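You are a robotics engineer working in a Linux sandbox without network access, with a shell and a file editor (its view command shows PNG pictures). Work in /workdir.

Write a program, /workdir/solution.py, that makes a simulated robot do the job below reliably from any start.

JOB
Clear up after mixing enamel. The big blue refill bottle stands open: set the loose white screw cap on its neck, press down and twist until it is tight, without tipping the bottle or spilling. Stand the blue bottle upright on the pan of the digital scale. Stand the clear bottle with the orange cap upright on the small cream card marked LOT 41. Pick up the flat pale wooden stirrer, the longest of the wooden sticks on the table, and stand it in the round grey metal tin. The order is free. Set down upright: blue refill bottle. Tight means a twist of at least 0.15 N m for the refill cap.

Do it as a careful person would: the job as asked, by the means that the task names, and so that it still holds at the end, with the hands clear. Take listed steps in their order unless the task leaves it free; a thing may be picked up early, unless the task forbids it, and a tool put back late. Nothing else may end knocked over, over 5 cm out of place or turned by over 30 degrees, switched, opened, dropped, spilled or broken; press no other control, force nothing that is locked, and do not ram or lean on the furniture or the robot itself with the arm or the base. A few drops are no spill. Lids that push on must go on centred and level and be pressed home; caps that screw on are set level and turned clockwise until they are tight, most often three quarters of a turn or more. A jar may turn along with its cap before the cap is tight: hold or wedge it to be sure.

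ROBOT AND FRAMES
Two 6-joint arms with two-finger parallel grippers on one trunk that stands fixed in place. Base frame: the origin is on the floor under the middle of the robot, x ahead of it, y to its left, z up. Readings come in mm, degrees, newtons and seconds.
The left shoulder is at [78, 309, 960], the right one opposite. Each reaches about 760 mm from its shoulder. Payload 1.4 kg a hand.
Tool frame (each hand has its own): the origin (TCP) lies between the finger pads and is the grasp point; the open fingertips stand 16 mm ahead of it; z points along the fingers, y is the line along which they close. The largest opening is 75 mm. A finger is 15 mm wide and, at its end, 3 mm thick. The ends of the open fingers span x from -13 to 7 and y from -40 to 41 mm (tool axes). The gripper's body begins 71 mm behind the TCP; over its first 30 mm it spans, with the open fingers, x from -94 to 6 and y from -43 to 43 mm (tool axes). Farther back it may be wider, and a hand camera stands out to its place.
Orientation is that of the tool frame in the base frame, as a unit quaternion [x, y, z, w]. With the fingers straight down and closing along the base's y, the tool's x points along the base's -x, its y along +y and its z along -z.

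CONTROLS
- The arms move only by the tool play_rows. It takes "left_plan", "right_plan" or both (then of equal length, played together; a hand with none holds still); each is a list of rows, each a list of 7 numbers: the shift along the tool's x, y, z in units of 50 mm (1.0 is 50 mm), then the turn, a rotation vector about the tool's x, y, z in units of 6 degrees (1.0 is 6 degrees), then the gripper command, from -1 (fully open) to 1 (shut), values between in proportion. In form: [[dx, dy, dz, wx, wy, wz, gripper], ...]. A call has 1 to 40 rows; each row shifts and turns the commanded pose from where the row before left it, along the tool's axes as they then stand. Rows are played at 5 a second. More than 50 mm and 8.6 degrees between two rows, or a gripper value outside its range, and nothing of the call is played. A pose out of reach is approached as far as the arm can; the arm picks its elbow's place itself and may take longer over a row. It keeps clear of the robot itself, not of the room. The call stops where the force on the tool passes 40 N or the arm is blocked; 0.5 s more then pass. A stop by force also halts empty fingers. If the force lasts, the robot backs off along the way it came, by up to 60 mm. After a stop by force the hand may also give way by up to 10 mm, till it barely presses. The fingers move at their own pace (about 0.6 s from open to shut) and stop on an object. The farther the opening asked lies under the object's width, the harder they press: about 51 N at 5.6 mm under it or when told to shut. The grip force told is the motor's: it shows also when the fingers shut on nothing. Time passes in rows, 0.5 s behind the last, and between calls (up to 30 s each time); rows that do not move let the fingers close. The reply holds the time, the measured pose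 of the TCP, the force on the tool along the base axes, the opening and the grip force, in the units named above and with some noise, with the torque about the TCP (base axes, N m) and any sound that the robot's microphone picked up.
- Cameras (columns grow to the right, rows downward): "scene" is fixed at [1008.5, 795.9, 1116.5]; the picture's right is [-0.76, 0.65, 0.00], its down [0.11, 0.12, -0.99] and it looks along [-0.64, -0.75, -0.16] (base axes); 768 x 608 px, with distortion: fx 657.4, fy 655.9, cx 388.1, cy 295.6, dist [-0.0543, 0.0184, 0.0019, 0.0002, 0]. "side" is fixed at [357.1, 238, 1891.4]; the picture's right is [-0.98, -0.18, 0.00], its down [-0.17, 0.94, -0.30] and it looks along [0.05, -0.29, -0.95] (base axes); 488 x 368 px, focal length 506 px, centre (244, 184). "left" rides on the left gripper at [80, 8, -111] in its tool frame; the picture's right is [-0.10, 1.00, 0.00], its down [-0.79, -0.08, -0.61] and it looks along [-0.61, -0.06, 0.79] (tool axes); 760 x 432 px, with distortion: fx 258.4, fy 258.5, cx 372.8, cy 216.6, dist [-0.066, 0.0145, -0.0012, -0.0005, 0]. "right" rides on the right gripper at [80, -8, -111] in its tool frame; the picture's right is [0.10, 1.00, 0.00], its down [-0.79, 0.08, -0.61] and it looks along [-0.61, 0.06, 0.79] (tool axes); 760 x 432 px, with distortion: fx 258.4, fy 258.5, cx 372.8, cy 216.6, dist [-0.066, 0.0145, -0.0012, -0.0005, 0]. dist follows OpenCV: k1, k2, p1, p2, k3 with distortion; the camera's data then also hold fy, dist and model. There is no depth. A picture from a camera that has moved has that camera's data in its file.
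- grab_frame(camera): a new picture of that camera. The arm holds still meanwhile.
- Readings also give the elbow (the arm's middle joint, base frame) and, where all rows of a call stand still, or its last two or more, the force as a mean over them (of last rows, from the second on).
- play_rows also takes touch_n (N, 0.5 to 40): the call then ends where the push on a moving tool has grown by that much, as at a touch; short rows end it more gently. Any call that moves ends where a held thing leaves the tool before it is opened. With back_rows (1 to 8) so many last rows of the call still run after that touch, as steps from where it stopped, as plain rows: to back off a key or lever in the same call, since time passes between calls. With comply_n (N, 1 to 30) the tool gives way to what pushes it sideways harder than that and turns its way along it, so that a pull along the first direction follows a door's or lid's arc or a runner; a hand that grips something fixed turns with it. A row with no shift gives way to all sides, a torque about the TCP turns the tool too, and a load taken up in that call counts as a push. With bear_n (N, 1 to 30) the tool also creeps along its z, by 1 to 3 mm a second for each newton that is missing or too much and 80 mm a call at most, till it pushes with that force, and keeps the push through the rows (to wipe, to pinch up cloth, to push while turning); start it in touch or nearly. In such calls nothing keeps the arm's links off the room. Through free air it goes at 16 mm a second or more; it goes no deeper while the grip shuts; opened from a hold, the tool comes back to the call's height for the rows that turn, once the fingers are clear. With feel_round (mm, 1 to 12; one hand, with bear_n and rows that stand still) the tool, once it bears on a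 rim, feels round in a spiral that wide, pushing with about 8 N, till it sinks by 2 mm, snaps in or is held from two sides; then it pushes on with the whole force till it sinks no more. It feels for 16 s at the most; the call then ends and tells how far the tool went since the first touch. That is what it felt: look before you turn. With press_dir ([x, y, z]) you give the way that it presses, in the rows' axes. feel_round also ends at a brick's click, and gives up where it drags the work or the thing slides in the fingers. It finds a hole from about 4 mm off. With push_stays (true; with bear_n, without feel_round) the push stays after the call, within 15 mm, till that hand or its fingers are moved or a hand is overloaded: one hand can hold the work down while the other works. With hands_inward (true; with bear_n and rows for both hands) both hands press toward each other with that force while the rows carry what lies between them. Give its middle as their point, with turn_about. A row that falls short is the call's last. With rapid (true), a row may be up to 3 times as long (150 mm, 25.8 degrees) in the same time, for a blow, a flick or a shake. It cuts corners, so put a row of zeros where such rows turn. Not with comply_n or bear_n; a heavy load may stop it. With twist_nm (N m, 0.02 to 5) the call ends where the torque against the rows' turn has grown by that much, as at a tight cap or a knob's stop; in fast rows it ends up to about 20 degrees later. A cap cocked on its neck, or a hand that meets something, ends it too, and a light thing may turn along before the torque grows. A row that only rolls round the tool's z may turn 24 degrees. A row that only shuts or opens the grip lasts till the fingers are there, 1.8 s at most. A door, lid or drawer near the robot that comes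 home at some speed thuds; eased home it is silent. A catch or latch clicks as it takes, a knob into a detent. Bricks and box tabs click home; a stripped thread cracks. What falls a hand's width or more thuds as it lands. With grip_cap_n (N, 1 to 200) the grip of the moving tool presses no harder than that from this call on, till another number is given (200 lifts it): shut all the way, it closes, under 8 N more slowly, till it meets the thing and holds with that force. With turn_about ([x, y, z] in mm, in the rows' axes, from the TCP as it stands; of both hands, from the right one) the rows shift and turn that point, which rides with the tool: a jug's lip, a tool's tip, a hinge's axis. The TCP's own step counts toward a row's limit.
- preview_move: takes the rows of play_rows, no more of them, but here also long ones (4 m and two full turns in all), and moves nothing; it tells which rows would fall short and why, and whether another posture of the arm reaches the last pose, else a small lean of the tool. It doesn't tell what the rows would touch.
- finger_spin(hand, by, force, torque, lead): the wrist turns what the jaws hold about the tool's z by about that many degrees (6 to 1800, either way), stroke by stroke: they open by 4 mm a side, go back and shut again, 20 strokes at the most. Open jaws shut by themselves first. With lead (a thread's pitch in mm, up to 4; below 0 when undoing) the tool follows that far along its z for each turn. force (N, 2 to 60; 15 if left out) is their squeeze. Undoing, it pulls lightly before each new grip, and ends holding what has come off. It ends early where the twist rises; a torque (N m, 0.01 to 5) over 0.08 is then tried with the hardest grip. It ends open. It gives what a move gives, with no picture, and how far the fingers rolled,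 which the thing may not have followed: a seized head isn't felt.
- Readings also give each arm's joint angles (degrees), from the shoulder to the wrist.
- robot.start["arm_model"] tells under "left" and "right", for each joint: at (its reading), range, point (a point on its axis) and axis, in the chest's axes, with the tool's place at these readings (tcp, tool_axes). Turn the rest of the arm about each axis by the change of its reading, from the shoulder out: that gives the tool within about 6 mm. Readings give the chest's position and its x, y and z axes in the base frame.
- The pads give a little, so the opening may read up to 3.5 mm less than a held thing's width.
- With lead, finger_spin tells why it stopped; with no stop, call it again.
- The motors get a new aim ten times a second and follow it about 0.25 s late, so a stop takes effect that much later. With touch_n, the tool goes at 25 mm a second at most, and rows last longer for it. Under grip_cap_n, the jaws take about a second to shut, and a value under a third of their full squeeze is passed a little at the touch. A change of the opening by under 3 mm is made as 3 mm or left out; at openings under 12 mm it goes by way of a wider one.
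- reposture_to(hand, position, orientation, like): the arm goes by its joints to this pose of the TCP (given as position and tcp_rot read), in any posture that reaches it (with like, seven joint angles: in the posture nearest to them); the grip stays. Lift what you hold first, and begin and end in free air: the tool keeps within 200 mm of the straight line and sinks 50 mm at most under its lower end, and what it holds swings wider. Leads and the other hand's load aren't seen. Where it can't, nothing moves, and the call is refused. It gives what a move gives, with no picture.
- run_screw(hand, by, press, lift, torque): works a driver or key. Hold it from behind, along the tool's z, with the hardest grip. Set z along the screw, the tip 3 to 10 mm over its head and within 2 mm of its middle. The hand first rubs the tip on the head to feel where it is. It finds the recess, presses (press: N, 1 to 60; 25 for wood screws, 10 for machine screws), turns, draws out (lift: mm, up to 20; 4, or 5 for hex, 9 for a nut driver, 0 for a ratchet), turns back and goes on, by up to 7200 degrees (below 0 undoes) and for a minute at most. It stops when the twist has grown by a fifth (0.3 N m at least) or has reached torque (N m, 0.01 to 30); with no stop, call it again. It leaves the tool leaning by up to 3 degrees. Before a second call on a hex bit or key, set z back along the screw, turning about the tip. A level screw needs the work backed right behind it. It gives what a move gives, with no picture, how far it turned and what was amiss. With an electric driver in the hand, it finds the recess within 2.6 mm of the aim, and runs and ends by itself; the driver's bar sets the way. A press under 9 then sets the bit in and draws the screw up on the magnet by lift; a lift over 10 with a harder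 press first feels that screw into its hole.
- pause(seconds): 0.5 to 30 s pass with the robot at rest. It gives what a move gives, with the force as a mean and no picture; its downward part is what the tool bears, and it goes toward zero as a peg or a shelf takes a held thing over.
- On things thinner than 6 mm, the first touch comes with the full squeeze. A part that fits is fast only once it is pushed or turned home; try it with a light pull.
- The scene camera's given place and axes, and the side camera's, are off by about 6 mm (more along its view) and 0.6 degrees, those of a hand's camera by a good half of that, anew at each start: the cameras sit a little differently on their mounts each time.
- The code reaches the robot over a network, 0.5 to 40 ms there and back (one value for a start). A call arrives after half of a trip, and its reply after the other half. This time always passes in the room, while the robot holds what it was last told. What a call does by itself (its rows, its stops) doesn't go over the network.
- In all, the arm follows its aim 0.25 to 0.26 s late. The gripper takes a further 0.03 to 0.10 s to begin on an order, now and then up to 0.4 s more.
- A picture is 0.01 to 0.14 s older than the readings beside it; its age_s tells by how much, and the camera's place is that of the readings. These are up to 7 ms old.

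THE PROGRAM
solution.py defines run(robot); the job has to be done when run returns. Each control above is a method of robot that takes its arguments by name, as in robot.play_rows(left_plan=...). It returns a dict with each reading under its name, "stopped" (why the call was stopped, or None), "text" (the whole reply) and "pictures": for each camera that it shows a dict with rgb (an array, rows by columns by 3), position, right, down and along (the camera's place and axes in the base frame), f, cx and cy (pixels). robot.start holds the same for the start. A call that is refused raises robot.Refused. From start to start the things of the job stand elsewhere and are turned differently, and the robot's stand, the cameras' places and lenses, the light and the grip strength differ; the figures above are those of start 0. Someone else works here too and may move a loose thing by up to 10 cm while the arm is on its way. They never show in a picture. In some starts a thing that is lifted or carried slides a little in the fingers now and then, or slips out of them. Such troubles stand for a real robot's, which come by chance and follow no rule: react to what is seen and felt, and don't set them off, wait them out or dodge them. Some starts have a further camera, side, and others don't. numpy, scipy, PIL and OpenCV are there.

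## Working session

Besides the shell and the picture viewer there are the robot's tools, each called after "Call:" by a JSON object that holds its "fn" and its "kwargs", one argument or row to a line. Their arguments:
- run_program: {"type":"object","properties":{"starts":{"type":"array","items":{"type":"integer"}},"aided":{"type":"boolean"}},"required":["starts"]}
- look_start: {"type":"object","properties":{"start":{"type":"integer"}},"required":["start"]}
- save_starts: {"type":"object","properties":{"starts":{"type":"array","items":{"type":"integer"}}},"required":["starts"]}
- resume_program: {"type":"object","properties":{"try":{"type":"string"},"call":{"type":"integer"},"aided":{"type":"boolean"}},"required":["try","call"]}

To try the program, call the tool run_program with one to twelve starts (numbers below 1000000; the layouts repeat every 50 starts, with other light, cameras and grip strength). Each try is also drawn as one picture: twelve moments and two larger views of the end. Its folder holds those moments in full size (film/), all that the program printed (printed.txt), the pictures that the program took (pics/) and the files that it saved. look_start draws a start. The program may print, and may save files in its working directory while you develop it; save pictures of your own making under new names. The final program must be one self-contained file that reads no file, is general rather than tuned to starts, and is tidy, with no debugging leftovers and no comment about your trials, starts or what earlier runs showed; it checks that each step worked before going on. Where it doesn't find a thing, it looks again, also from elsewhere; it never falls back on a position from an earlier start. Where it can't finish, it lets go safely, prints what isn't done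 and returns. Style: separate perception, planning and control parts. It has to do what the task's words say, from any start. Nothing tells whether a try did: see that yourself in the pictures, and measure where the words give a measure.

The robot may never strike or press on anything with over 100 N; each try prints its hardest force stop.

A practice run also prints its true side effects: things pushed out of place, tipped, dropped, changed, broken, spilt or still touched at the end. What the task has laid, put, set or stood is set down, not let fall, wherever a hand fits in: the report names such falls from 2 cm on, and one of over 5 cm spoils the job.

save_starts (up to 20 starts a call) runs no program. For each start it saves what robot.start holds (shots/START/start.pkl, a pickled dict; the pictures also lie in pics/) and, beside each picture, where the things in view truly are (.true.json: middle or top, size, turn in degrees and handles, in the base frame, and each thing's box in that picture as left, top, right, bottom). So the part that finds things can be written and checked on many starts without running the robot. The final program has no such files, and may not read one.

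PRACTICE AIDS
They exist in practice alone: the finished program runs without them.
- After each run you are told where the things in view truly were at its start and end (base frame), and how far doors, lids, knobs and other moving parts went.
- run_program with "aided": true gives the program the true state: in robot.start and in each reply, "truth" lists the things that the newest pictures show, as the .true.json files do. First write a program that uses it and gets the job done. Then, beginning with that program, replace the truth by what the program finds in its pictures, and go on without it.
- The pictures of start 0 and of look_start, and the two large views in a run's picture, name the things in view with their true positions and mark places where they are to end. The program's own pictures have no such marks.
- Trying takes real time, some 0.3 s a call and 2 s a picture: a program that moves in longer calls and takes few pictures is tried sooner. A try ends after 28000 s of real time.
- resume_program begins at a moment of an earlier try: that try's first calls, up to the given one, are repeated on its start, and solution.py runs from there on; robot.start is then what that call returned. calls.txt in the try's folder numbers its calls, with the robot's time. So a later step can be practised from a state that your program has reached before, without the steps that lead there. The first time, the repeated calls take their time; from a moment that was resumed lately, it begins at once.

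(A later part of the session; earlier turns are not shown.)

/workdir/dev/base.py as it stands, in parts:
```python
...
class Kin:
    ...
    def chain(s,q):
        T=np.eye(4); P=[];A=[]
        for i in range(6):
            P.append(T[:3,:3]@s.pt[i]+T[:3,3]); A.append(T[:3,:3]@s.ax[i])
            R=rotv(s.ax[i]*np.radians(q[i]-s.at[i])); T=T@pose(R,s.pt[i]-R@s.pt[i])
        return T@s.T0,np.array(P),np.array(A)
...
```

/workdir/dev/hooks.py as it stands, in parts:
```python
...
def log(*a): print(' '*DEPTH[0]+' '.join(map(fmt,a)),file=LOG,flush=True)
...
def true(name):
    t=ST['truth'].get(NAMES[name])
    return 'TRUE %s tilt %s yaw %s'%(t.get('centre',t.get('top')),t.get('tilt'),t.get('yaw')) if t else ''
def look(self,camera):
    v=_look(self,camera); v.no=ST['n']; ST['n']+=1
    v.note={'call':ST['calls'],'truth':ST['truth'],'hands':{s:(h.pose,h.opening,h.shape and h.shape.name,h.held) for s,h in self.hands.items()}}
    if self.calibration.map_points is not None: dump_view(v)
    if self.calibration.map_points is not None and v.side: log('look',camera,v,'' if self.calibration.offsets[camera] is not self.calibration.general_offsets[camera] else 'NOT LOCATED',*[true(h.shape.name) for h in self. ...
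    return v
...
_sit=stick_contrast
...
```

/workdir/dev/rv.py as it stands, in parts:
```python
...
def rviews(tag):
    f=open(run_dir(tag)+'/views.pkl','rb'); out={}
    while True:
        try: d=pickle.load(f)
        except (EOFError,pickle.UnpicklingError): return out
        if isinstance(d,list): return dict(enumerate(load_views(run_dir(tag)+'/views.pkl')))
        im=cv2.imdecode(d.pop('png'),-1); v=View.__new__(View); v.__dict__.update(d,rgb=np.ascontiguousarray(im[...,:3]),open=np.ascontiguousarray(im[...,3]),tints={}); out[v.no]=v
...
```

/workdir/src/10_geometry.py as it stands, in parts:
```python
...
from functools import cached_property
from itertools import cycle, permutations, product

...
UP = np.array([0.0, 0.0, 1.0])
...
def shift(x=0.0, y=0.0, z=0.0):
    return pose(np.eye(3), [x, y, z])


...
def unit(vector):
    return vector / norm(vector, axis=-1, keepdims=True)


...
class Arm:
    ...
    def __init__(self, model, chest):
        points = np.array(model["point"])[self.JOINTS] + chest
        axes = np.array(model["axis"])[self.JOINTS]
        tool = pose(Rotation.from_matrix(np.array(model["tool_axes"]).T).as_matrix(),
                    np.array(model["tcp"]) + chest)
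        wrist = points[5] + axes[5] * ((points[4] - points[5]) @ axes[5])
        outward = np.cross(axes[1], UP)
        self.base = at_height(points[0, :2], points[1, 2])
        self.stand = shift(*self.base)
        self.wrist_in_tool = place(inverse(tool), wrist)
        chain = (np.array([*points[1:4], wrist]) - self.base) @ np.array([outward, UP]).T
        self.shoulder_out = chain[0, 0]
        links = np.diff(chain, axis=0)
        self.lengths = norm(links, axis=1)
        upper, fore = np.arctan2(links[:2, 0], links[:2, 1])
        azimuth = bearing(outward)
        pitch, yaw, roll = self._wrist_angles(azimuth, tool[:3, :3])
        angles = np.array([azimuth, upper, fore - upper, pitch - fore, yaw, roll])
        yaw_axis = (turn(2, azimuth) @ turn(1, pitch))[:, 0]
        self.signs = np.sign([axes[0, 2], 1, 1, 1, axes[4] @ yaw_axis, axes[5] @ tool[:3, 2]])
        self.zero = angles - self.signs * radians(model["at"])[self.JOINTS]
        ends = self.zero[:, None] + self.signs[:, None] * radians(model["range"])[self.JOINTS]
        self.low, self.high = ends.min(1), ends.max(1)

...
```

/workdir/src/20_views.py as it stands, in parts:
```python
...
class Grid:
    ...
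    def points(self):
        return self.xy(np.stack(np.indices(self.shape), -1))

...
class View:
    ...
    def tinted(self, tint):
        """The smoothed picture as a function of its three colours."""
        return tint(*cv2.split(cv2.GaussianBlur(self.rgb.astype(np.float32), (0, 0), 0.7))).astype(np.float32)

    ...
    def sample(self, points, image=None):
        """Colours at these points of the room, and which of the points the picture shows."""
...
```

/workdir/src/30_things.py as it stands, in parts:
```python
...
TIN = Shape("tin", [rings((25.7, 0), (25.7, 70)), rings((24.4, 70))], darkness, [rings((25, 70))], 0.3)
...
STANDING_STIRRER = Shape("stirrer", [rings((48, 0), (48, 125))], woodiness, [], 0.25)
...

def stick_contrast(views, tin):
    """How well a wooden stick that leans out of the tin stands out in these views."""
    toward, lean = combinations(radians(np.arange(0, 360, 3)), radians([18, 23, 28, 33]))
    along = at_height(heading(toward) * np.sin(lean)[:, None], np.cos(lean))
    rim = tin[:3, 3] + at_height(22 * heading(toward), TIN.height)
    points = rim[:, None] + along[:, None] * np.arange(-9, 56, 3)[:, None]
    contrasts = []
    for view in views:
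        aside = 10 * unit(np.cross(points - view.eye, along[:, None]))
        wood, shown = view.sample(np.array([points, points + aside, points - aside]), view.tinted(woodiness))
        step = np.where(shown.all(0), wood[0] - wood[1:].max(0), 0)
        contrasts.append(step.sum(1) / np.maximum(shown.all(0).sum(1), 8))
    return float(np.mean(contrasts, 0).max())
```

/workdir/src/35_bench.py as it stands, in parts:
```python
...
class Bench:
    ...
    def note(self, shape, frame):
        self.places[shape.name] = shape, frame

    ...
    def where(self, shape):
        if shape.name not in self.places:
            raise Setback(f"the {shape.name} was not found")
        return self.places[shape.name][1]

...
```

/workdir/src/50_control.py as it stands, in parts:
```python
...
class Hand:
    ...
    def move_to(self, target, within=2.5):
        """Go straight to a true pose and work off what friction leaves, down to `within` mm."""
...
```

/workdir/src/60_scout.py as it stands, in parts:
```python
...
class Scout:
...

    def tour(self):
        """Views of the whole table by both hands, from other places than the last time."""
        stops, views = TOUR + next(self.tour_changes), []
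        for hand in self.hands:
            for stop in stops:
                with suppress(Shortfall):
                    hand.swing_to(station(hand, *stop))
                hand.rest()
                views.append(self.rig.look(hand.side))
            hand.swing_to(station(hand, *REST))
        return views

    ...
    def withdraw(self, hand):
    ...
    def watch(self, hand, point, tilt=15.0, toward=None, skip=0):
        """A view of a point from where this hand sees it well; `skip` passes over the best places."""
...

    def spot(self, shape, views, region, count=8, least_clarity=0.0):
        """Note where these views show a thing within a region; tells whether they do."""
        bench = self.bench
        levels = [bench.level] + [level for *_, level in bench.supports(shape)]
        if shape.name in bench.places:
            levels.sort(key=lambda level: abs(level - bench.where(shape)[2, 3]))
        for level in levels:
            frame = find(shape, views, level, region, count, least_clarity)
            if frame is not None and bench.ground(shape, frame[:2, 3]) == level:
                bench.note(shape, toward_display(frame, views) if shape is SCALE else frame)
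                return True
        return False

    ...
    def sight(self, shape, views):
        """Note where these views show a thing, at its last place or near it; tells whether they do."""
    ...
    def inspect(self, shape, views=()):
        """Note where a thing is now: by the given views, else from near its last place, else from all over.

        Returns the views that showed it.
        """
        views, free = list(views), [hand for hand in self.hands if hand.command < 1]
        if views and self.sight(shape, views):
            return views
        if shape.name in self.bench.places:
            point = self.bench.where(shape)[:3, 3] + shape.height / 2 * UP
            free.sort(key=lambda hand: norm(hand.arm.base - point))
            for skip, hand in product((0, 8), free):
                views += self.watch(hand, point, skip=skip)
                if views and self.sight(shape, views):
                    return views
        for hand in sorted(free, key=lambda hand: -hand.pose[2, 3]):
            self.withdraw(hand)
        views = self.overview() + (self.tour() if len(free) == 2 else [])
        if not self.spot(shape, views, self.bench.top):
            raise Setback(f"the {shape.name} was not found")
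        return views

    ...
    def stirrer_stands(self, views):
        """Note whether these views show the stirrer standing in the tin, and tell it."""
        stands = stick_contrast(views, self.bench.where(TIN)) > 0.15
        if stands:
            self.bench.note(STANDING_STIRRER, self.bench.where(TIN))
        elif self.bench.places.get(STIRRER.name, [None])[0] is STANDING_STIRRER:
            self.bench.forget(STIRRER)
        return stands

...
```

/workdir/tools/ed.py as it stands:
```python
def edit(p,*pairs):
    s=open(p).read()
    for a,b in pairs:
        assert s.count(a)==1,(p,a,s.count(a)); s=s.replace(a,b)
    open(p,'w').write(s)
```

```bash
cd /workdir && cat src/70_job.py dev/hooks.py tools/sl.py
```

```text
# ======================================================================================
# Control: taking, carrying and setting down
# ======================================================================================

class Handler:
    """Moves single things, looking before each grasp and before each set-down."""

    def __init__(self, rig):
        self.rig, self.scout = rig, Scout(rig)
        self.bench, self.planner = self.scout.bench, self.scout.planner

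    def close_in(self, hand, shape, take, standoff):
        """Come to a grasp from its standoff, looking on the way; backs off if the thing has been moved."""
        planned = self.bench.where(shape)
        self.scout.go(hand, standoff)
        for part, check in ((0.6, self.scout.sight), (1.0, self.scout.sight), (None, self.scout.confirm)):
            seen = check(shape, [self.rig.look(hand.side)])
            moved = self.bench.where(shape) @ inverse(planned)
            if not seen or np.abs(gap(take, moved @ take) / spread(12, 8)).max() > 1:
                hand.move_to(standoff, 5.0)
                self.scout.inspect(shape)
                return False
            if part:
                hand.move_to(moved @ standoff @ nudge(part * gap(standoff, take)), 3.5 - 2.5 * part)
        return True

    def pick(self, shape, plan):
        """Take and lift a thing by the move that `plan` gives for where it is seen to be."""
        grip, hover = GRIPS[shape.name], 8.0 * (shape is STIRRER)
        for _ in range(4):
            move = plan()
            hand = move.hand
            self.scout.withdraw(self.planner.other(hand))
            hand.open_to(grip.opening)
            if self.close_in(hand, shape, raised(move.take, hover), back(move.take, grip.standoff)):
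                break
        else:
            raise Setback(f"the {shape.name} does not stay where it was seen")
        if hover:
            hand.lower(raised(hand.pose, -hover))
        hand.shut(shape, grip.force)
        hand.shape, hand.held = shape, between_fingers(hand.pose, shape, self.bench.where(shape))
        hand.move_to(raised(hand.pose, 20.0), 4.0)
        return move

    def carry(self, hand, goal, onto=()):
        """Carry a round thing, upright, to a little above a point."""
        leave = self.planner.leave(hand, goal, onto)
        path = self.planner.carry(hand, leave)
        hand.slide(hand.pose, hand.pose_at(path[0]))
        hand.convey(path)
        hand.move_to(raised(leave, 20.0))

    def let_go(self, hand):
        grip = GRIPS[hand.shape.name]
        hand.open_to(grip.opening)
        hand.slide(hand.pose, back(hand.pose, grip.standoff + 12))

    def set_down(self, hand, frame):
        """Lower a held thing, from a little above, into this pose, and leave it there."""
        shape, leave = hand.shape, frame @ inverse(hand.held)
        hand.move_to(raised(leave, 16.0))
        hand.lower(leave)
        self.bench.note(shape, frame)
        self.let_go(hand)
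        self.scout.inspect(shape, [self.rig.look(hand.side)])
        if norm(self.bench.where(shape)[:3, 3] - frame[:3, 3]) > 20:
            raise Setback(f"the {shape.name} is not where it was set down")

    def lay(self, hand, frame):
        """Lay the held stirrer on the table."""
        self.scout.go(hand, raised(frame @ inverse(hand.held), 25.0))
        self.set_down(hand, frame)

    def stand(self, shape, goal_of, base=None):
        """Stand a bottle at the point that `goal_of` gives; `base` is the thing that it is to stand on."""
        hand = self.pick(shape, lambda: self.planner.move(shape, goal_of(shape))).hand
        watcher = self.planner.other(hand)
        for _ in range(3):
            goal = goal_of(shape)
            self.carry(hand, goal)
            views = self.scout.watch(watcher, goal + 30 * UP, 30.0, bearing(hand.pose[:2, 1]))
            views.append(self.rig.look(hand.side))
            self.scout.check_held(hand, views)
            if base:
                self.scout.inspect(base, views)
            self.scout.withdraw(watcher)
            if norm(goal_of(shape) - goal) < 8:
                return self.set_down(hand, upright(hand.pose @ hand.held, goal))
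        raise Setback(f"the {base.name} does not stay where it was seen")

    def recover(self):
        """Put back what a hand still holds, open the hands and take them away."""
        for hand in sorted(self.rig.hands.values(), key=lambda hand: (bool(hand.shape), -hand.pose[2, 3])):
            if hand.shape and hand.grips(hand.shape):
                with suppress(Setback):
                    self.put_back(hand)
            if hand.shape:
                frame = hand.pose @ hand.held
                below = at_height(frame[:2, 3], self.bench.ground(hand.shape, frame[:2, 3]))
                self.bench.note(hand.shape, upright(frame, below))
            with suppress(Setback):
                if hand.command == 1:
                    hand.open_to(FULL_OPENING if hand.opening > 15 else TWIST_OPENING)
                hand.rise(np.clip(self.bench.level + 180 - hand.pose[2, 3], 0.1, 90))
            with suppress(Setback):
                self.scout.withdraw(hand)

    def put_back(self, hand):
        frame = self.bench.where(hand.shape)
        if hand.shape is STIRRER:
            return self.lay(hand, frame)
        hand.rise(15.0)
        self.carry(hand, frame[:3, 3], [BOTTLE.name] * (hand.shape is CAP))
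        self.set_down(hand, upright(hand.pose @ hand.held, frame[:3, 3]))


# ======================================================================================
# Control: the job
# ======================================================================================

ROUNDS = 4


class Job(Handler):
    """The steps of the job; each begins and ends with empty hands and can be repeated."""

    def neck(self):
        return self.bench.where(BOTTLE)[:3, 3] + NECK_HEIGHT * UP

    def seat_cap(self):
        """Set the loose cap level on the neck, so that it slides down to its thread."""
        self.scout.inspect(CAP)
        hand = self.pick(CAP, lambda: self.planner.move(CAP, self.neck(), [BOTTLE.name])).hand
        watcher, aimed = self.planner.other(hand), np.zeros(3)
        for attempt in range(10):
            if norm(self.neck() - aimed) > 6:
                aimed = self.neck()
                self.scout.withdraw(watcher)
                self.carry(hand, aimed, [BOTTLE.name])
                self.scout.watch(watcher, aimed, 42.0, bearing(hand.pose[:2, 1]))
            views = [self.rig.look(hand.side), self.rig.look(watcher.side)]
            self.scout.check_held(hand, views)
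            self.scout.inspect(OPEN_BOTTLE, views)
            if norm(self.neck() - aimed) > 6:
                continue
            probe = at_height(0.35 * max(attempt - 1, 0) ** 0.7 * heading(2.4 * attempt), SEAT_HEIGHT - NECK_HEIGHT)
            seated = upright(hand.pose @ hand.held, self.neck() + probe) @ inverse(hand.held)
            hand.move_to(raised(seated, 28.0), 1.0)
            if hand.lower(seated, 12.0) < 6:
                break
            hand.move_to(raised(seated, 30.0))
        else:
            raise Setback("the cap does not go onto the neck")
        self.let_go(hand)
        self.bench.forget(CAP)
        if not neck_covered([self.rig.look(hand.side), self.rig.look(watcher.side)], self.bench.where(BOTTLE)):
            raise Setback("the cap does not sit on the neck")

    def hold_bottle(self):
        """Grip the bottle from the side; returns the hand that is to twist and the one that holds."""
        for _ in range(3):
            capper, hold, _ = self.planner.twist(self.bench.where(BOTTLE)[:3, 3])
            holder = self.planner.other(capper)
            self.scout.withdraw(capper)
            holder.open_to(FULL_OPENING)
            if self.close_in(holder, BOTTLE, hold, raised(hold, HOLD_STANDOFF)):
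                holder.shut(BOTTLE, 30)
                return capper, holder
        raise Setback("the blue bottle does not stay where it was seen")

    def stroke(self, capper, holder):
        """Grip the cap, press it down and turn it clockwise once; tells whether it got tight."""
        def twist():
            return (capper.reading("ft_torque")[2] - holder.reading("ft_torque")[2]) / 2

        views = [self.rig.look(capper.side), self.rig.look(holder.side)]
        cap = fit_outline(CAP, views, self.bench.where(BOTTLE) @ shift(z=SEAT_HEIGHT - 1), spread(5, 0))[0]
        first, *_, last = self.planner.strokes(capper, at_height(cap[None, :2, 3], self.bench.level))[0]
        capper.move_to(raised(first, 22.0))
        capper.move_to(first, 1.2)
        capper.shut(CAP, 38)
        capper.rise(-16.0)
        poses, k, tight = straight(first, last, 30), 0, False
        while k < 30 and not tight:
            step = min(1 if twist() > 0.2 else 2, 30 - k)
            capper.slide(poses[k], poses[k + step], 30.0)
            k, tight = k + step, twist() > TIGHT_TWIST
        capper.rise(14.0)
        capper.open_to(TWIST_OPENING)
        capper.move_to(raised(poses[k], 40.0), 4.0)
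        if not tight:
            capper.slide(capper.pose, raised(first, 40.0), 35.0)
        return tight

    def tighten_cap(self):
        capper, holder = self.hold_bottle()
        capper.open_to(TWIST_OPENING)
        self.scout.go(capper, raised(self.planner.strokes(capper, self.bench.where(BOTTLE)[None, :3, 3])[0, 0], 40.0))
        if not any(self.stroke(capper, holder) for _ in range(6)):
            raise Setback("the cap does not get tight")
        views = [self.rig.look(capper.side), self.rig.look(holder.side)]
        cap = fit_outline(CAP, views, self.bench.where(BOTTLE) @ shift(z=SEAT_HEIGHT - 1), spread(4, 5) * [1, 1, 1, 1, 1, 0])[0]
        self.scout.withdraw(capper)
        holder.open_to(FULL_OPENING)
        holder.rise(HOLD_STANDOFF + 12)
        self.scout.withdraw(holder)
        if cap[2, 3] - self.bench.level > SEAT_HEIGHT + 2:
            raise Setback("the cap is jammed high on the neck")

    def close_bottle(self):
        capped = neck_covered(self.scout.inspect(OPEN_BOTTLE), self.bench.where(BOTTLE))
        shape = BOTTLE if capped else OPEN_BOTTLE
        if capped:
            self.bench.forget(CAP)
        elif CAP.name not in self.bench.places:
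            self.scout.inspect(CAP)
        spot = self.planner.work_spot()
        if norm(spot - self.bench.where(shape)[:3, 3]) > 1:
            self.stand(shape, lambda _: spot)
        if not capped:
            self.seat_cap()
        self.tighten_cap()

    def stirrer_to_tin(self):
        for _ in range(3):
            move = self.pick(STIRRER, self.planner.stick_move)
            if move.goal is None:
                break
            self.lay(move.hand, move.goal)
        else:
            raise Setback("the stirrer does not come to lie where it can be taken for the tin")
        hand, watcher = move.hand, self.planner.other(move.hand)
        for _ in range(4):
            tin = self.bench.where(TIN)
            entries, above, costs = self.planner.stick_entries(hand, hand.held)
            best = cheapest(costs, "to stand the stirrer in the tin")
            self.scout.withdraw(watcher)
            self.scout.go(hand, above[best], 2.5)
            views = self.scout.watch(watcher, tin[:3, 3] + 110 * UP, 45.0, bearing(hand.pose[:2, 1]))
            views += [self.rig.look(hand.side)]
            self.scout.check_held(hand, views)
            self.scout.inspect(TIN, views + self.scout.overview())
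            entries, above, costs = self.planner.stick_entries(hand, hand.held)
            if np.isfinite(costs[best]) and np.abs(gap(hand.pose, above[best]) / spread(16, 10)).max() < 1:
                break
        else:
            raise Setback("the stirrer does not come to point into the tin")
        hand.move_to(above[best])
        hand.move_to(entries[best])
        self.let_go(hand)
        self.bench.note(STANDING_STIRRER, self.bench.where(TIN))
        if not self.scout.stirrer_stands([self.rig.look(hand.side), self.rig.look(watcher.side)]):
            raise Setback("the stirrer does not stand in the tin")

    def put_away(self, shape):
        base = GOALS[shape.name].base
        if shape.name not in self.bench.places:
            self.scout.inspect(shape)
        self.scout.inspect(base)
        if shape is STIRRER:
            self.stirrer_to_tin()
        else:
            self.stand(shape, self.bench.goal, base)

    def review(self, shape):
        if not self.scout.in_place(shape):
            raise Setback(f"the {shape.name} is not in its place")

    def attempt(self, step, *arguments):
        """Try a step; after a setback, the hands are freed. Tells whether it worked."""
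        try:
            step(*arguments)
            return True
        except Setback as setback:
            print(f"Setback: {setback}.")
            self.recover()
            return False

    def run(self):
        """Do the job, going over what is left a few times; returns what is still not done."""
        things, closed, placed = [BOTTLE, STIRRER, HARDENER], False, []
        for _ in range(ROUNDS):
            closed = closed or self.attempt(self.close_bottle)
            due = [shape for shape in things if closed or shape is not BOTTLE]
            for shape in self.planner.order([shape for shape in due if shape not in placed]):
                self.attempt(self.put_away, shape)
            placed = [shape for shape in due if self.attempt(self.review, shape)]
            if len(placed) == len(things):
                break
        self.recover()
        undone = [] if closed else ["capping the blue bottle tightly"]
        return undone + [f"taking the {shape.name} to the {GOALS[shape.name].base.name}"
                         for shape in things if shape not in placed]


def run(robot):
    try:
        undone = Job(Rig(robot)).run()
    except Setback as setback:
        undone = [f"the whole job, since {setback}"]
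    print(f"Not done: {'; '.join(undone)}." if undone else "The job is done.")
import pickle, time, functools, traceback, sys
np.set_printoptions(suppress=True,precision=1,linewidth=200)
LOG=open('log.txt','w'); DEPTH=[0]; ST={'calls':0,'n':0,'truth':{},'rig':None,'job':None}; STATES={}; VF=open('views.pkl','wb')
def fmt(a):
    if isinstance(a,Hand): return a.side
    if isinstance(a,Shape): return a.name
    if isinstance(a,View): return 'v%s'%getattr(a,'no','')
    if isinstance(a,np.ndarray):
        if a.shape==(4,4): return '<%.1f %.1f %.1f|%.1f %.1f y%.0f>'%(*a[:3,3],*degrees(np.arcsin(a[:2,2].clip(-1,1))),degrees(bearing(a[:2,0])))
        return str(a.round(1)) if a.size<8 else 'arr%s'%(a.shape,)
    if isinstance(a,(float,np.floating)): return '%.2f'%a
    if isinstance(a,(list,tuple)): return '('+' '.join(map(fmt,a))+')'
    if callable(a): return 'f'
    return str(a)
def log(*a): print(' '*DEPTH[0]+' '.join(map(fmt,a)),file=LOG,flush=True)
def state(h):
    r=h.rig.readings; s=h.side
    return '%s F%s M%s w%.1f/%.0f'%(fmt(h.pose),np.round(r[s+'_wrist_force']).astype(int).tolist(),r[s+'_ft_torque'],h.opening,r[s+'_grip_force'])
def wrap(cls,name,enter=True):
    f=getattr(cls,name)
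    def g(self,*a,**k):
        if enter: log('>',name,*a,'#%d t%.0f c%.0f'%(ST['calls'],ST['rig'].readings['time'],time.process_time()))
        if isinstance(self,Handler): ST['job']=self
        if ST['job']: snap()
        DEPTH[0]+=1; t=time.process_time()
        try: r=f(self,*a,**k)
        except Setback as e:
            DEPTH[0]-=1; log('!',name,str(e)); raise
        DEPTH[0]-=1
        if not enter or r is not None: log('<',name,*(() if enter else a),'=',r,state(self) if cls is Hand else '')
        return r
    setattr(cls,name,g)
_call=Rig.call
def call(self,control,**a):
    ST['rig']=self; r=_call(self,control,**a); ST['calls']+=1
    h=ST.get('hand')
    if h and h.shape and control=='play_rows': h.zs.append((h.pose@h.held)[2,3]-self.calibration.table)
    if 'short by' in r.get('text',''): log('SHORT',[l for l in r['text'].splitlines() if 'short by' in l])
    if r.get('stopped'): log('STOP',r['stopped'],r['text'][:300])
    for k in r:
        if 'sound' in k or 'heard' in k: log('SOUND',k,r[k])
    if control=='grab_frame':
        ST['truth']={t['name']:t for t in r.get('truth') or []}
    return r
Rig.call=call
_look=Rig.look
NAMES={'blue bottle':'blue refill bottle','white cap':'refill cap','clear bottle':'hardener bottle','tin':'stick tin','card':'lot card','scale':'digital scale pan','stirrer':'wooden stirrer'}
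def true(name):
    t=ST['truth'].get(NAMES[name])
    return 'TRUE %s tilt %s yaw %s'%(t.get('centre',t.get('top')),t.get('tilt'),t.get('yaw')) if t else ''
def look(self,camera):
    v=_look(self,camera); v.no=ST['n']; ST['n']+=1
    v.note={'call':ST['calls'],'truth':ST['truth'],'hands':{s:(h.pose,h.opening,h.shape and h.shape.name,h.held) for s,h in self.hands.items()}}
    if self.calibration.map_points is not None: dump_view(v)
    if self.calibration.map_points is not None and v.side: log('look',camera,v,'' if self.calibration.offsets[camera] is not self.calibration.general_offsets[camera] else 'NOT LOCATED',*[true(h.shape.name) for h in self.hands.values() if h.shape])
    return v
Rig.look=look
_find=find
def find(shape,views,level,region,count=8,least=0.0):
    FITS.clear(); QUIET[0]=1; r=_find(shape,views,level,region,count,least); QUIET[0]=0
    if r is not None or not least: log('find',shape,views[:3],r,'clar',[f[1] for f in FITS[:4]],'contr',CONTR[:4],true(shape.name))
    return r
_sight=Scout.sight
def sight(self,shape,views):
    last=self.bench.where(shape); r=_sight(self,shape,views); now=self.bench.where(shape)
    if not r: log('UNSEEN',shape,views[:3],true(shape.name))
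    elif norm(now[:3,3]-last[:3,3])>8: log('SHIFTED',shape,views[:3],norm(now[:3,3]-last[:3,3]),now,true(shape.name))
    return r
Scout.sight=sight
_convey=Hand.convey
def convey(self,path):
    self.zs=[]; ST['hand']=self
    try: _convey(self,path)
    finally: log('carried',self.side,' '.join('%.0f'%z for z in self.zs),state(self)); ST['hand']=None
Hand.convey=convey
FITS=[]; CONTR=[]; QUIET=[0]; _fit=fit_outline; _cand=candidates
def candidates(*a):
    r=_cand(*a); CONTR[:]=[c for f,c in r]; return r
def fit_outline(shape,views,frame,spans):
    r=_fit(shape,views,frame,spans); FITS.append(r)
    if not QUIET[0]: log('fit',shape,views,frame,'->',*r,true(shape.name))
    return r
for C in (Handler,Job):
  for n,f in list(C.__dict__.items()):
    if callable(f) and not n.startswith('_') and n not in ('neck','attempt','run'): wrap(C,n)
_sit=stick_contrast
def stick_contrast(v,t):
    r=_sit(v,t); log('in_tin',v,r,[_sit([x],t) for x in v],true('stirrer')); return r
_fh=fit_held
def fit_held(shape,views,frame):
    FITS.clear(); QUIET[0]=1; r=_fh(shape,views,frame); QUIET[0]=0
    log('held',shape,views,frame,'->',*r,[f[1] for f in FITS],true(shape.name)); return r
for n in ('inspect','watch','withdraw','in_place'): wrap(Scout,n)
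for n in ('work_spot','order','stick_move'):
    if n!='twist': wrap(Planner,n,False)
for n in ('move_to','lower','shut','open_to'): wrap(Hand,n,False)
_slide=Hand.slide
def slide(self,*a):
    _slide(self,*a); o=[h for h in self.rig.hands.values() if h is not self][0]
    if sys._getframe(1).f_code.co_name not in('move_to','convey') and (VERBOSE or o.command==1): log('slide',state(self),('| '+state(o)) if o.command==1 else '')
Hand.slide=slide
VERBOSE=True
def dump_view(v):
    d={k:x for k,x in v.__dict__.items() if k not in('log_colours','rgb','open')}
    d['png']=cv2.imencode('.png',np.dstack([v.rgb,v.open]),[cv2.IMWRITE_PNG_COMPRESSION,1])[1]; pickle.dump(d,VF); VF.flush()
_calfit=Calibration.fit
def calfit(self,views):
    _calfit(self,views)
    for v in views: dump_view(v)
Calibration.fit=calfit
SHAPES={k:v for k,v in globals().items() if isinstance(v,Shape)}; SN={id(v):k for k,v in SHAPES.items()}
def snap():
    j=ST['job']
    STATES[ST['calls']]={'places':{k:(SN[id(s)],f) for k,(s,f) in j.bench.places.items()},'offsets':dict(j.rig.calibration.offsets),
      'hands':{s:(h.command,SN.get(id(h.shape)),h.held) for s,h in j.rig.hands.items()}}
def revive(robot,run,call):
    D=pickle.load(open('/workdir/runs/%s/state.pkl'%run,'rb')); S=D['states'][call]
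    now=robot.start; robot.start=D['start']; rig=Rig(robot); rig.readings=now; ST['rig']=rig; ST['calls']=call
    rig.calibration.__dict__.update(D['cal']); rig.calibration.offsets=S['offsets']
    for s,h in rig.hands.items():
        h.arm.stand=D['stands'][s]; h.command,n,h.held=S['hands'][s]; h.shape=SHAPES.get(n)
    rig.fixed_cameras=D['fixed']
    b=Bench.__new__(Bench); b.__dict__.update(D['bench']); b.grid=Grid(*b.EXTENT,b.CELL); b.places={k:(SHAPES[n],f) for k,(n,f) in S['places'].items()}
    sc=Scout.__new__(Scout); sc.__dict__.update(rig=rig,hands=list(rig.hands.values()),tour_changes=cycle(TOUR_CHANGES[1:]),bench=b,planner=Planner(rig.hands,b))
    j=Job.__new__(Job); j.__dict__.update(rig=rig,scout=sc,bench=b,planner=sc.planner); ST['job']=j
    return j
MAIN=run
def run(robot):
    start={k:v for k,v in robot.start.items()}
    try: MAIN(robot)
    except Exception: log(traceback.format_exc()); print(traceback.format_exc().splitlines()[-1])
    import resource
    log('END calls',ST['calls'],'time',ST['rig'].readings['time'],'cpu',time.process_time(),'MB',resource.getrusage(0).ru_maxrss//1024)
    j=ST['job']; c=ST['rig'].calibration
    pickle.dump({'start':start,'states':STATES,'cal':{k:v for k,v in c.__dict__.items() if k!='arms'},'stands':{s:h.arm.stand for s,h in ST['rig'].hands.items()},
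       'bench':j and {k:v for k,v in j.bench.__dict__.items() if k not in('grid','places')},'fixed':ST['rig'].fixed_cameras},open('state.pkl','wb'))
import sys,re,glob
import numpy as np
def nums(s): return [float(x) for x in re.findall(r'-?\d+\.?\d*',s)]
for d in sorted(glob.glob('/workdir/runs/%s*'%sys.argv[1])):
    try: L=open(d+'/log.txt').read().splitlines()
    except FileNotFoundError: continue
    out=[]; step=''; tw=[]
    for i,l in enumerate(L):
        s=l.strip()
        m=re.match(r'> (close_bottle|seat_cap|tighten_cap|put_away \w+|review \w+|recover|lay|put_back|stand \w+ bottle f #)',s)
        if m: step=m.group(1); out.append('\n  '+step if step.startswith(('close','put_a')) else step)
        if s.startswith('!') and not L[i-1].strip().startswith('!'): out.append('**'+s[:150]+'**')
        if s.startswith(("STOP","SOUND","Traceback","SHORT")): out.append('*'+s[:110]+'*')
        if s.startswith('< close_in = False'): out.append('MOVED')
        if s.startswith('< lower'): out.append('low%.0f'%float(re.search(r'= (-?[\d.]+)',s).group(1)))
        if s.startswith(('UNSEEN','SHIFTED')): out.append(re.sub(r' (bottle|cap)','',s.split('<')[0].split('TRUE')[0]).strip())
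        if s.startswith('slide') and s.count(' M[')==2:
            a,b=[nums(x)[2] for x in re.findall(r'M\[[^]]*\]',s)]; tw.append((a-b)/2)
        if s.startswith('< stroke'):
            out.append('stroke(n%d %s)'%(len(tw),' '.join('%.2f'%x for x in ([np.median(tw)] if 'False' in s else tw[-6:-1])))); tw=[]
        if s.startswith('> stroke'): tw=[]
        if s.startswith(('fit','held')) and '->' in s:
            a,b=[nums(x) for x in re.findall(r'<([^>]*)>',s.replace('->',''))[:2]]; c=nums(s.split('>')[-1].split('TRUE')[0])
            if 'white cap' in s and step=='tighten_cap':
                if L[i+1].strip().startswith('> withdraw'): out.append('capz%.1f t%.0f'%(b[2]-760,np.hypot(b[3],b[4])))
            elif s.startswith('held'): out.append('held%.1f/%.0f@%.2f'%(np.linalg.norm(np.subtract(a,b)[:3]),np.linalg.norm(np.subtract(a,b)[3:5]),c[0]))
            elif c[0]<0.24 and step!='tighten_cap': out.append('cf%.2f/%.1f'%tuple(c[:2]))
        if s.startswith('in_tin'): out.append(re.sub(r'\(v.*?\)','',s.split('TRUE')[0]))
        if s.startswith('< stick_move') and step.startswith('put_away s') and 'order' not in L[i+1]: out.append('sc'+s.split()[-1][:-2])
        if s.startswith('END'): out.append('\n  '+s)
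    print(d.split('/')[-1],' '.join(out))
```

```bash
cd /workdir && cat dev/rv.py && ls runs | tail -40 | tr '\n' ' ' && grep -h in_tin runs/02[6-9]*/log.txt | sed 's/TRUE.*//' | tr -s ' ' | head -60; df -h /workdir | tail -1
```

```text
import sys; sys.path.insert(0,'/workdir/dev')
from load import *
def run_dir(tag): return sorted(glob.glob('/workdir/runs/%s'%(tag if '_' in tag else '*_start'+tag)))[-1]
def rviews(tag):
    f=open(run_dir(tag)+'/views.pkl','rb'); out={}
    while True:
        try: d=pickle.load(f)
        except (EOFError,pickle.UnpicklingError): return out
        if isinstance(d,list): return dict(enumerate(load_views(run_dir(tag)+'/views.pkl')))
        im=cv2.imdecode(d.pop('png'),-1); v=View.__new__(View); v.__dict__.update(d,rgb=np.ascontiguousarray(im[...,:3]),open=np.ascontiguousarray(im[...,3]),tints={}); out[v.no]=v
def rstate(tag): return pickle.load(open(run_dir(tag)+'/state.pkl','rb'))
def shown(v,w=500,mask=True,marks=()):
    im=v.rgb.copy()
    if mask: 
        e=cv2.morphologyEx(v.open,cv2.MORPH_GRADIENT,np.ones((2,2),np.uint8))>0; im[e]=(0,255,255)
    for sh,f in marks:
        for p in sh.outline(v,f)[1]: cv2.circle(im,tuple(np.rint(p).astype(int).tolist()),1,(255,0,0),-1)
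    im=cv2.resize(im,(w,w*432//760),interpolation=cv2.INTER_AREA); cv2.putText(im,str(v.no),(4,16),0,0.6,(255,255,0),2); return im
def sheet(ims,cols=3):
    ims=list(ims); ims+=[ims[0]*0]*(-len(ims)%cols); save('a',np.vstack([np.hstack(ims[k:k+cols]) for k in range(0,len(ims),cols)]))
if __name__=='__main__':
    V=rviews(sys.argv[1]); sheet([shown(V[int(k)]) for k in sys.argv[2:]])
019_start14 019_start26 019_start29 019_start6 020_start1 021_start26 022_start5 023_start20 023_start26 023_start35 023_start47 023_start6 023_start8 024_start20 024_start26 024_start35 024_start47 024_start6 024_start8 025_start8 026_start20 027_start20 027_start35 027_start47 027_start6 027_start8 028_start2 028_start3 028_start4 028_start47 028_start6 028_start7 029_start10 029_start11 029_start12 029_start13 029_start15 029_start16 029_start4 029_start9  in_tin (v53 v54) 0.49 (0.99 0.00) 
 in_tin (v63) 0.66 (0.66) 
 in_tin (v73 v74) 0.88 (1.01 0.86) 
 in_tin (v76) 0.90 (0.90) 
 in_tin (v64 v65) 0.66 (0.70 0.74) 
 in_tin (v76) 0.76 (0.76) 
 in_tin (v85) 0.19 (0.19) 
 in_tin (v51 v52) 0.52 (0.66 0.49) 
 in_tin (v68) 0.67 (0.67) 
 in_tin (v73 v74) 0.76 (1.10 0.67) 
 in_tin (v76) 0.36 (0.36) 
 in_tin (v68 v69) 0.80 (0.96 0.83) 
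 in_tin (v71) 0.95 (0.95) 
 in_tin (v56 v57) 0.42 (0.84 0.79) 
 in_tin (v58) 0.72 (0.72) 
 in_tin (v80) 0.45 (0.45) 
 in_tin (v102) 0.47 (0.47) 
 in_tin (v124) 0.48 (0.48) 
 in_tin (v56 v57) 0.53 (0.71 0.46) 
 in_tin (v65) 0.35 (0.35) 
 in_tin (v83) 0.35 (0.35) 
 in_tin (v71 v72) 0.83 (0.75 1.04) 
 in_tin (v74) 0.53 (0.53) 
 in_tin (v62 v63) 0.75 (0.79 0.76) 
 in_tin (v72) 0.90 (0.90) 
 in_tin (v66 v67) 0.34 (0.69 0.00) 
 in_tin (v76) 0.18 (0.18) 
 in_tin (v76 v77) 0.47 (0.74 0.93) 
 in_tin (v79) 0.77 (0.77) 
 in_tin (v62 v63) 0.38 (0.77 0.00) 
 in_tin (v73) 0.30 (0.30) 
 in_tin (v58 v59) 0.56 (1.12 0.00) 
 in_tin (v68) 0.51 (0.51) 
 in_tin (v60) 0.51 (0.51) 
 in_tin (v51 v52) 0.41 (0.81 0.00) 
 in_tin (v68) 0.61 (0.61) 
 in_tin (v67 v68) 0.47 (0.96 0.56) 
 in_tin (v70) 0.52 (0.52) 
 in_tin (v59 v60) 0.80 (0.80 0.82) 
 in_tin (v76) 0.67 (0.67) 
/dev/vda        252G  6.9G   75G   9% /
```

```bash
cd /workdir && cat > dev/tinstat.py <<'E'
from rv import *
neg=[];pos=[]
for d in sorted(glob.glob('/workdir/runs/02[789]*')):
    tag=d.split('/')[-1]
    try: V=rviews(tag)
    except Exception as e: continue
    for k,v in V.items():
        T=v.note['truth']
        if not v.side or 'stick tin' not in T or 'wooden stirrer' not in T or k<18: continue
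        if any(h[2]=='stirrer' for h in v.note['hands'].values()): continue
        t=T['stick tin']; c=np.array(t.get('centre',t.get('top')),float); s=T['wooden stirrer']; sc=np.array(s.get('centre',s.get('top')),float)
        tin=shift(c[0],c[1],760)
        dist=norm(v.eye-c)
        if not v.sample(np.array([[c[0],c[1],840.]]))[1][0]: continue
        r=stick_contrast([v],tin)
        (pos if sc[2]>800 else neg).append((round(r,2),tag,k,int(dist),int(degrees(np.arccos((v.eye-c)[2]/dist)))))
neg.sort(reverse=True); pos.sort()
print(len(neg),neg[:12]); print(len(pos),pos[:30]); print(np.percentile([p[0] for p in pos],[10,25,50]))
E
python3 dev/tinstat.py
```

```text
338 [(0.2, '028_start6', 49, 324, 55), (0.19, '027_start35', 55, 351, 62), (0.18, '027_start6', 53, 326, 55), (0.16, '028_start2', 55, 328, 54), (0.16, '027_start47', 56, 302, 69), (0.14, '028_start7', 40, 523, 71), (0.13, '028_start7', 38, 523, 71), (0.13, '028_start7', 36, 523, 71), (0.13, '028_start4', 23, 341, 65), (0.11, '029_start4', 57, 305, 66), (0.11, '027_start35', 28, 554, 83), (0.1, '029_start16', 40, 482, 69)]
160 [(0.0, '028_start4', 75, 541, 52), (0.0, '029_start9', 71, 515, 81), (0.05, '027_start8', 54, 611, 72), (0.1, '029_start10', 76, 426, 58), (0.11, '027_start47', 75, 571, 72), (0.27, '029_start10', 77, 511, 67), (0.29, '027_start47', 77, 632, 72), (0.3, '029_start9', 69, 596, 74), (0.31, '029_start12', 73, 427, 58), (0.34, '027_start8', 53, 567, 63), (0.34, '028_start2', 76, 419, 57), (0.35, '028_start47', 83, 424, 60), (0.36, '028_start47', 65, 422, 58), (0.37, '027_start8', 67, 630, 57), (0.38, '029_start12', 69, 580, 72), (0.38, '029_start9', 70, 547, 78), (0.4, '028_start4', 87, 839, 66), (0.41, '028_start47', 80, 390, 76), (0.41, '028_start7', 73, 609, 67), (0.44, '027_start8',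 52, 549, 61), (0.44, '028_start47', 57, 458, 61), (0.45, '028_start4', 80, 426, 59), (0.46, '028_start47', 81, 474, 73), (0.46, '029_start9', 75, 493, 57), (0.47, '028_start4', 102, 427, 59), (0.47, '029_start13', 68, 425, 59), (0.48, '028_start4', 124, 426, 59), (0.49, '027_start47', 64, 204, 90), (0.5, '028_start47', 82, 559, 60), (0.5, '029_start4', 70, 427, 58)]
[0.4 0.6 0.8]
```

```bash
cd /workdir && cp -r src bak/src_029 && cat tools/ed.py && python3 - <<'E'
import sys; sys.path.insert(0,'tools')
from ed import edit
edit('src/00_head.py',("from itertools import cycle,","from itertools import chain, cycle,"))
edit('src/10_geometry.py',("""        chain = (np.array([*points[1:4], wrist]) - self.base) @ np.array([outward, UP]).T
        self.shoulder_out = chain[0, 0]
        links = np.diff(chain, axis=0)""","""        joints = (np.array([*points[1:4], wrist]) - self.base) @ np.array([outward, UP]).T
        self.shoulder_out = joints[0, 0]
        links = np.diff(joints, axis=0)"""))
edit('src/30_things.py',('''def stick_contrast(views, tin):
    """How well a wooden stick that leans out of the tin stands out in these views."""''','''def stick_contrast(view, tin):
    """How well a wooden stick that leans out of the tin stands out in this view."""'''),
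('''    contrasts = []
    for view in views:
        aside = 10 * unit(np.cross(points - view.eye, along[:, None]))
        wood, shown = view.sample(np.array([points, points + aside, points - aside]), view.tinted(woodiness))
        step = np.where(shown.all(0), wood[0] - wood[1:].max(0), 0)
        contrasts.append(step.sum(1) / np.maximum(shown.all(0).sum(1), 8))
    return float(np.mean(contrasts, 0).max())
''','''    aside = 10 * unit(np.cross(points - view.eye, along[:, None]))
    wood, shown = view.sample(np.array([points, points + aside, points - aside]), view.tinted(woodiness))
    step = np.where(shown.all(0), wood[0] - wood[1:].max(0), 0)
    return float(np.max(step.sum(1) / np.maximum(shown.all(0).sum(1), 8)))
'''))
edit('src/60_scout.py',('''    def spot(self, shape''','''    def views_of(self, point):
        """Views of a point by the free hands, each from another place and taken only when it is asked for."""
        free = sorted(self.free_hands(), key=lambda hand: norm(hand.arm.base - point))
        for skip, hand in product((0, 8), free):
            yield from self.watch(hand, point, skip=skip)

    def spot(self, shape'''),
('''    def tour(self):''','''    def free_hands(self):
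        return [hand for hand in self.hands if hand.command < 1]

    def tour(self):'''),
('''        views, free = list(views), [hand for hand in self.hands if hand.command < 1]
''','''        views, free = list(views), self.free_hands()
'''),
('''            point = self.bench.where(shape)[:3, 3] + shape.height / 2 * UP
            free.sort(key=lambda hand: norm(hand.arm.base - point))
            for skip, hand in product((0, 8), free):
                views += self.watch(hand, point, skip=skip)
                if views and self.sight(shape, views):
                    return views
''','''            for view in self.views_of(self.bench.where(shape)[:3, 3] + shape.height / 2 * UP):
                views.append(view)
                if self.sight(shape, views):
                    return views
'''),
('''        """Note whether these views show the stirrer standing in the tin, and tell it."""
        stands = stick_contrast(views, self.bench.where(TIN)) > 0.15
        if stands:
            self.bench.note(STANDING_STIRRER, self.bench.where(TIN))
''','''        """Note whether the stirrer stands in the tin, by these views or else by closer ones, and tell it."""
        tin = self.bench.where(TIN)
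        views = chain(views, self.views_of(tin[:3, 3] + STANDING_STIRRER.height * UP))
        stands = any(stick_contrast(view, tin) > 0.3 for view in views)
        if stands:
            self.bench.note(STANDING_STIRRER, tin)
'''))
edit('src/70_job.py',('''        hand.move_to(above[best])
        hand.move_to(entries[best])''','''        self.scout.withdraw(watcher)
        hand.move_to(above[best])
        hand.move_to(entries[best])'''),
("stirrer_stands([self.rig.look(hand.side), self.rig.look(watcher.side)])","stirrer_stands([self.rig.look(hand.side)])"))
edit('dev/hooks.py',("log('in_tin',v,r,[_sit([x],t) for x in v],true('stirrer'))","log('in_tin',v,r,true('stirrer'))"))
E
./build.sh dev/hooks.py; awk 'length>120{print FILENAME": "FNR}' src/*.py
```

```text
def edit(p,*pairs):
    s=open(p).read()
    for a,b in pairs:
        assert s.count(a)==1,(p,a,s.count(a)); s=s.replace(a,b)
    open(p,'w').write(s)
src/40_planning.py: 300
src/50_control.py: 97
src/70_job.py: 203Traceback (most recent call last):
  File "<stdin>", line 3, in <module>
  File "/workdir/tools/ed.py", line 4, in edit
    assert s.count(a)==1,(p,a,s.count(a)); s=s.replace(a,b)
           ^^^^^^^^^^^^^
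AssertionError: ('src/00_head.py', 'from itertools import cycle,', 0)
```

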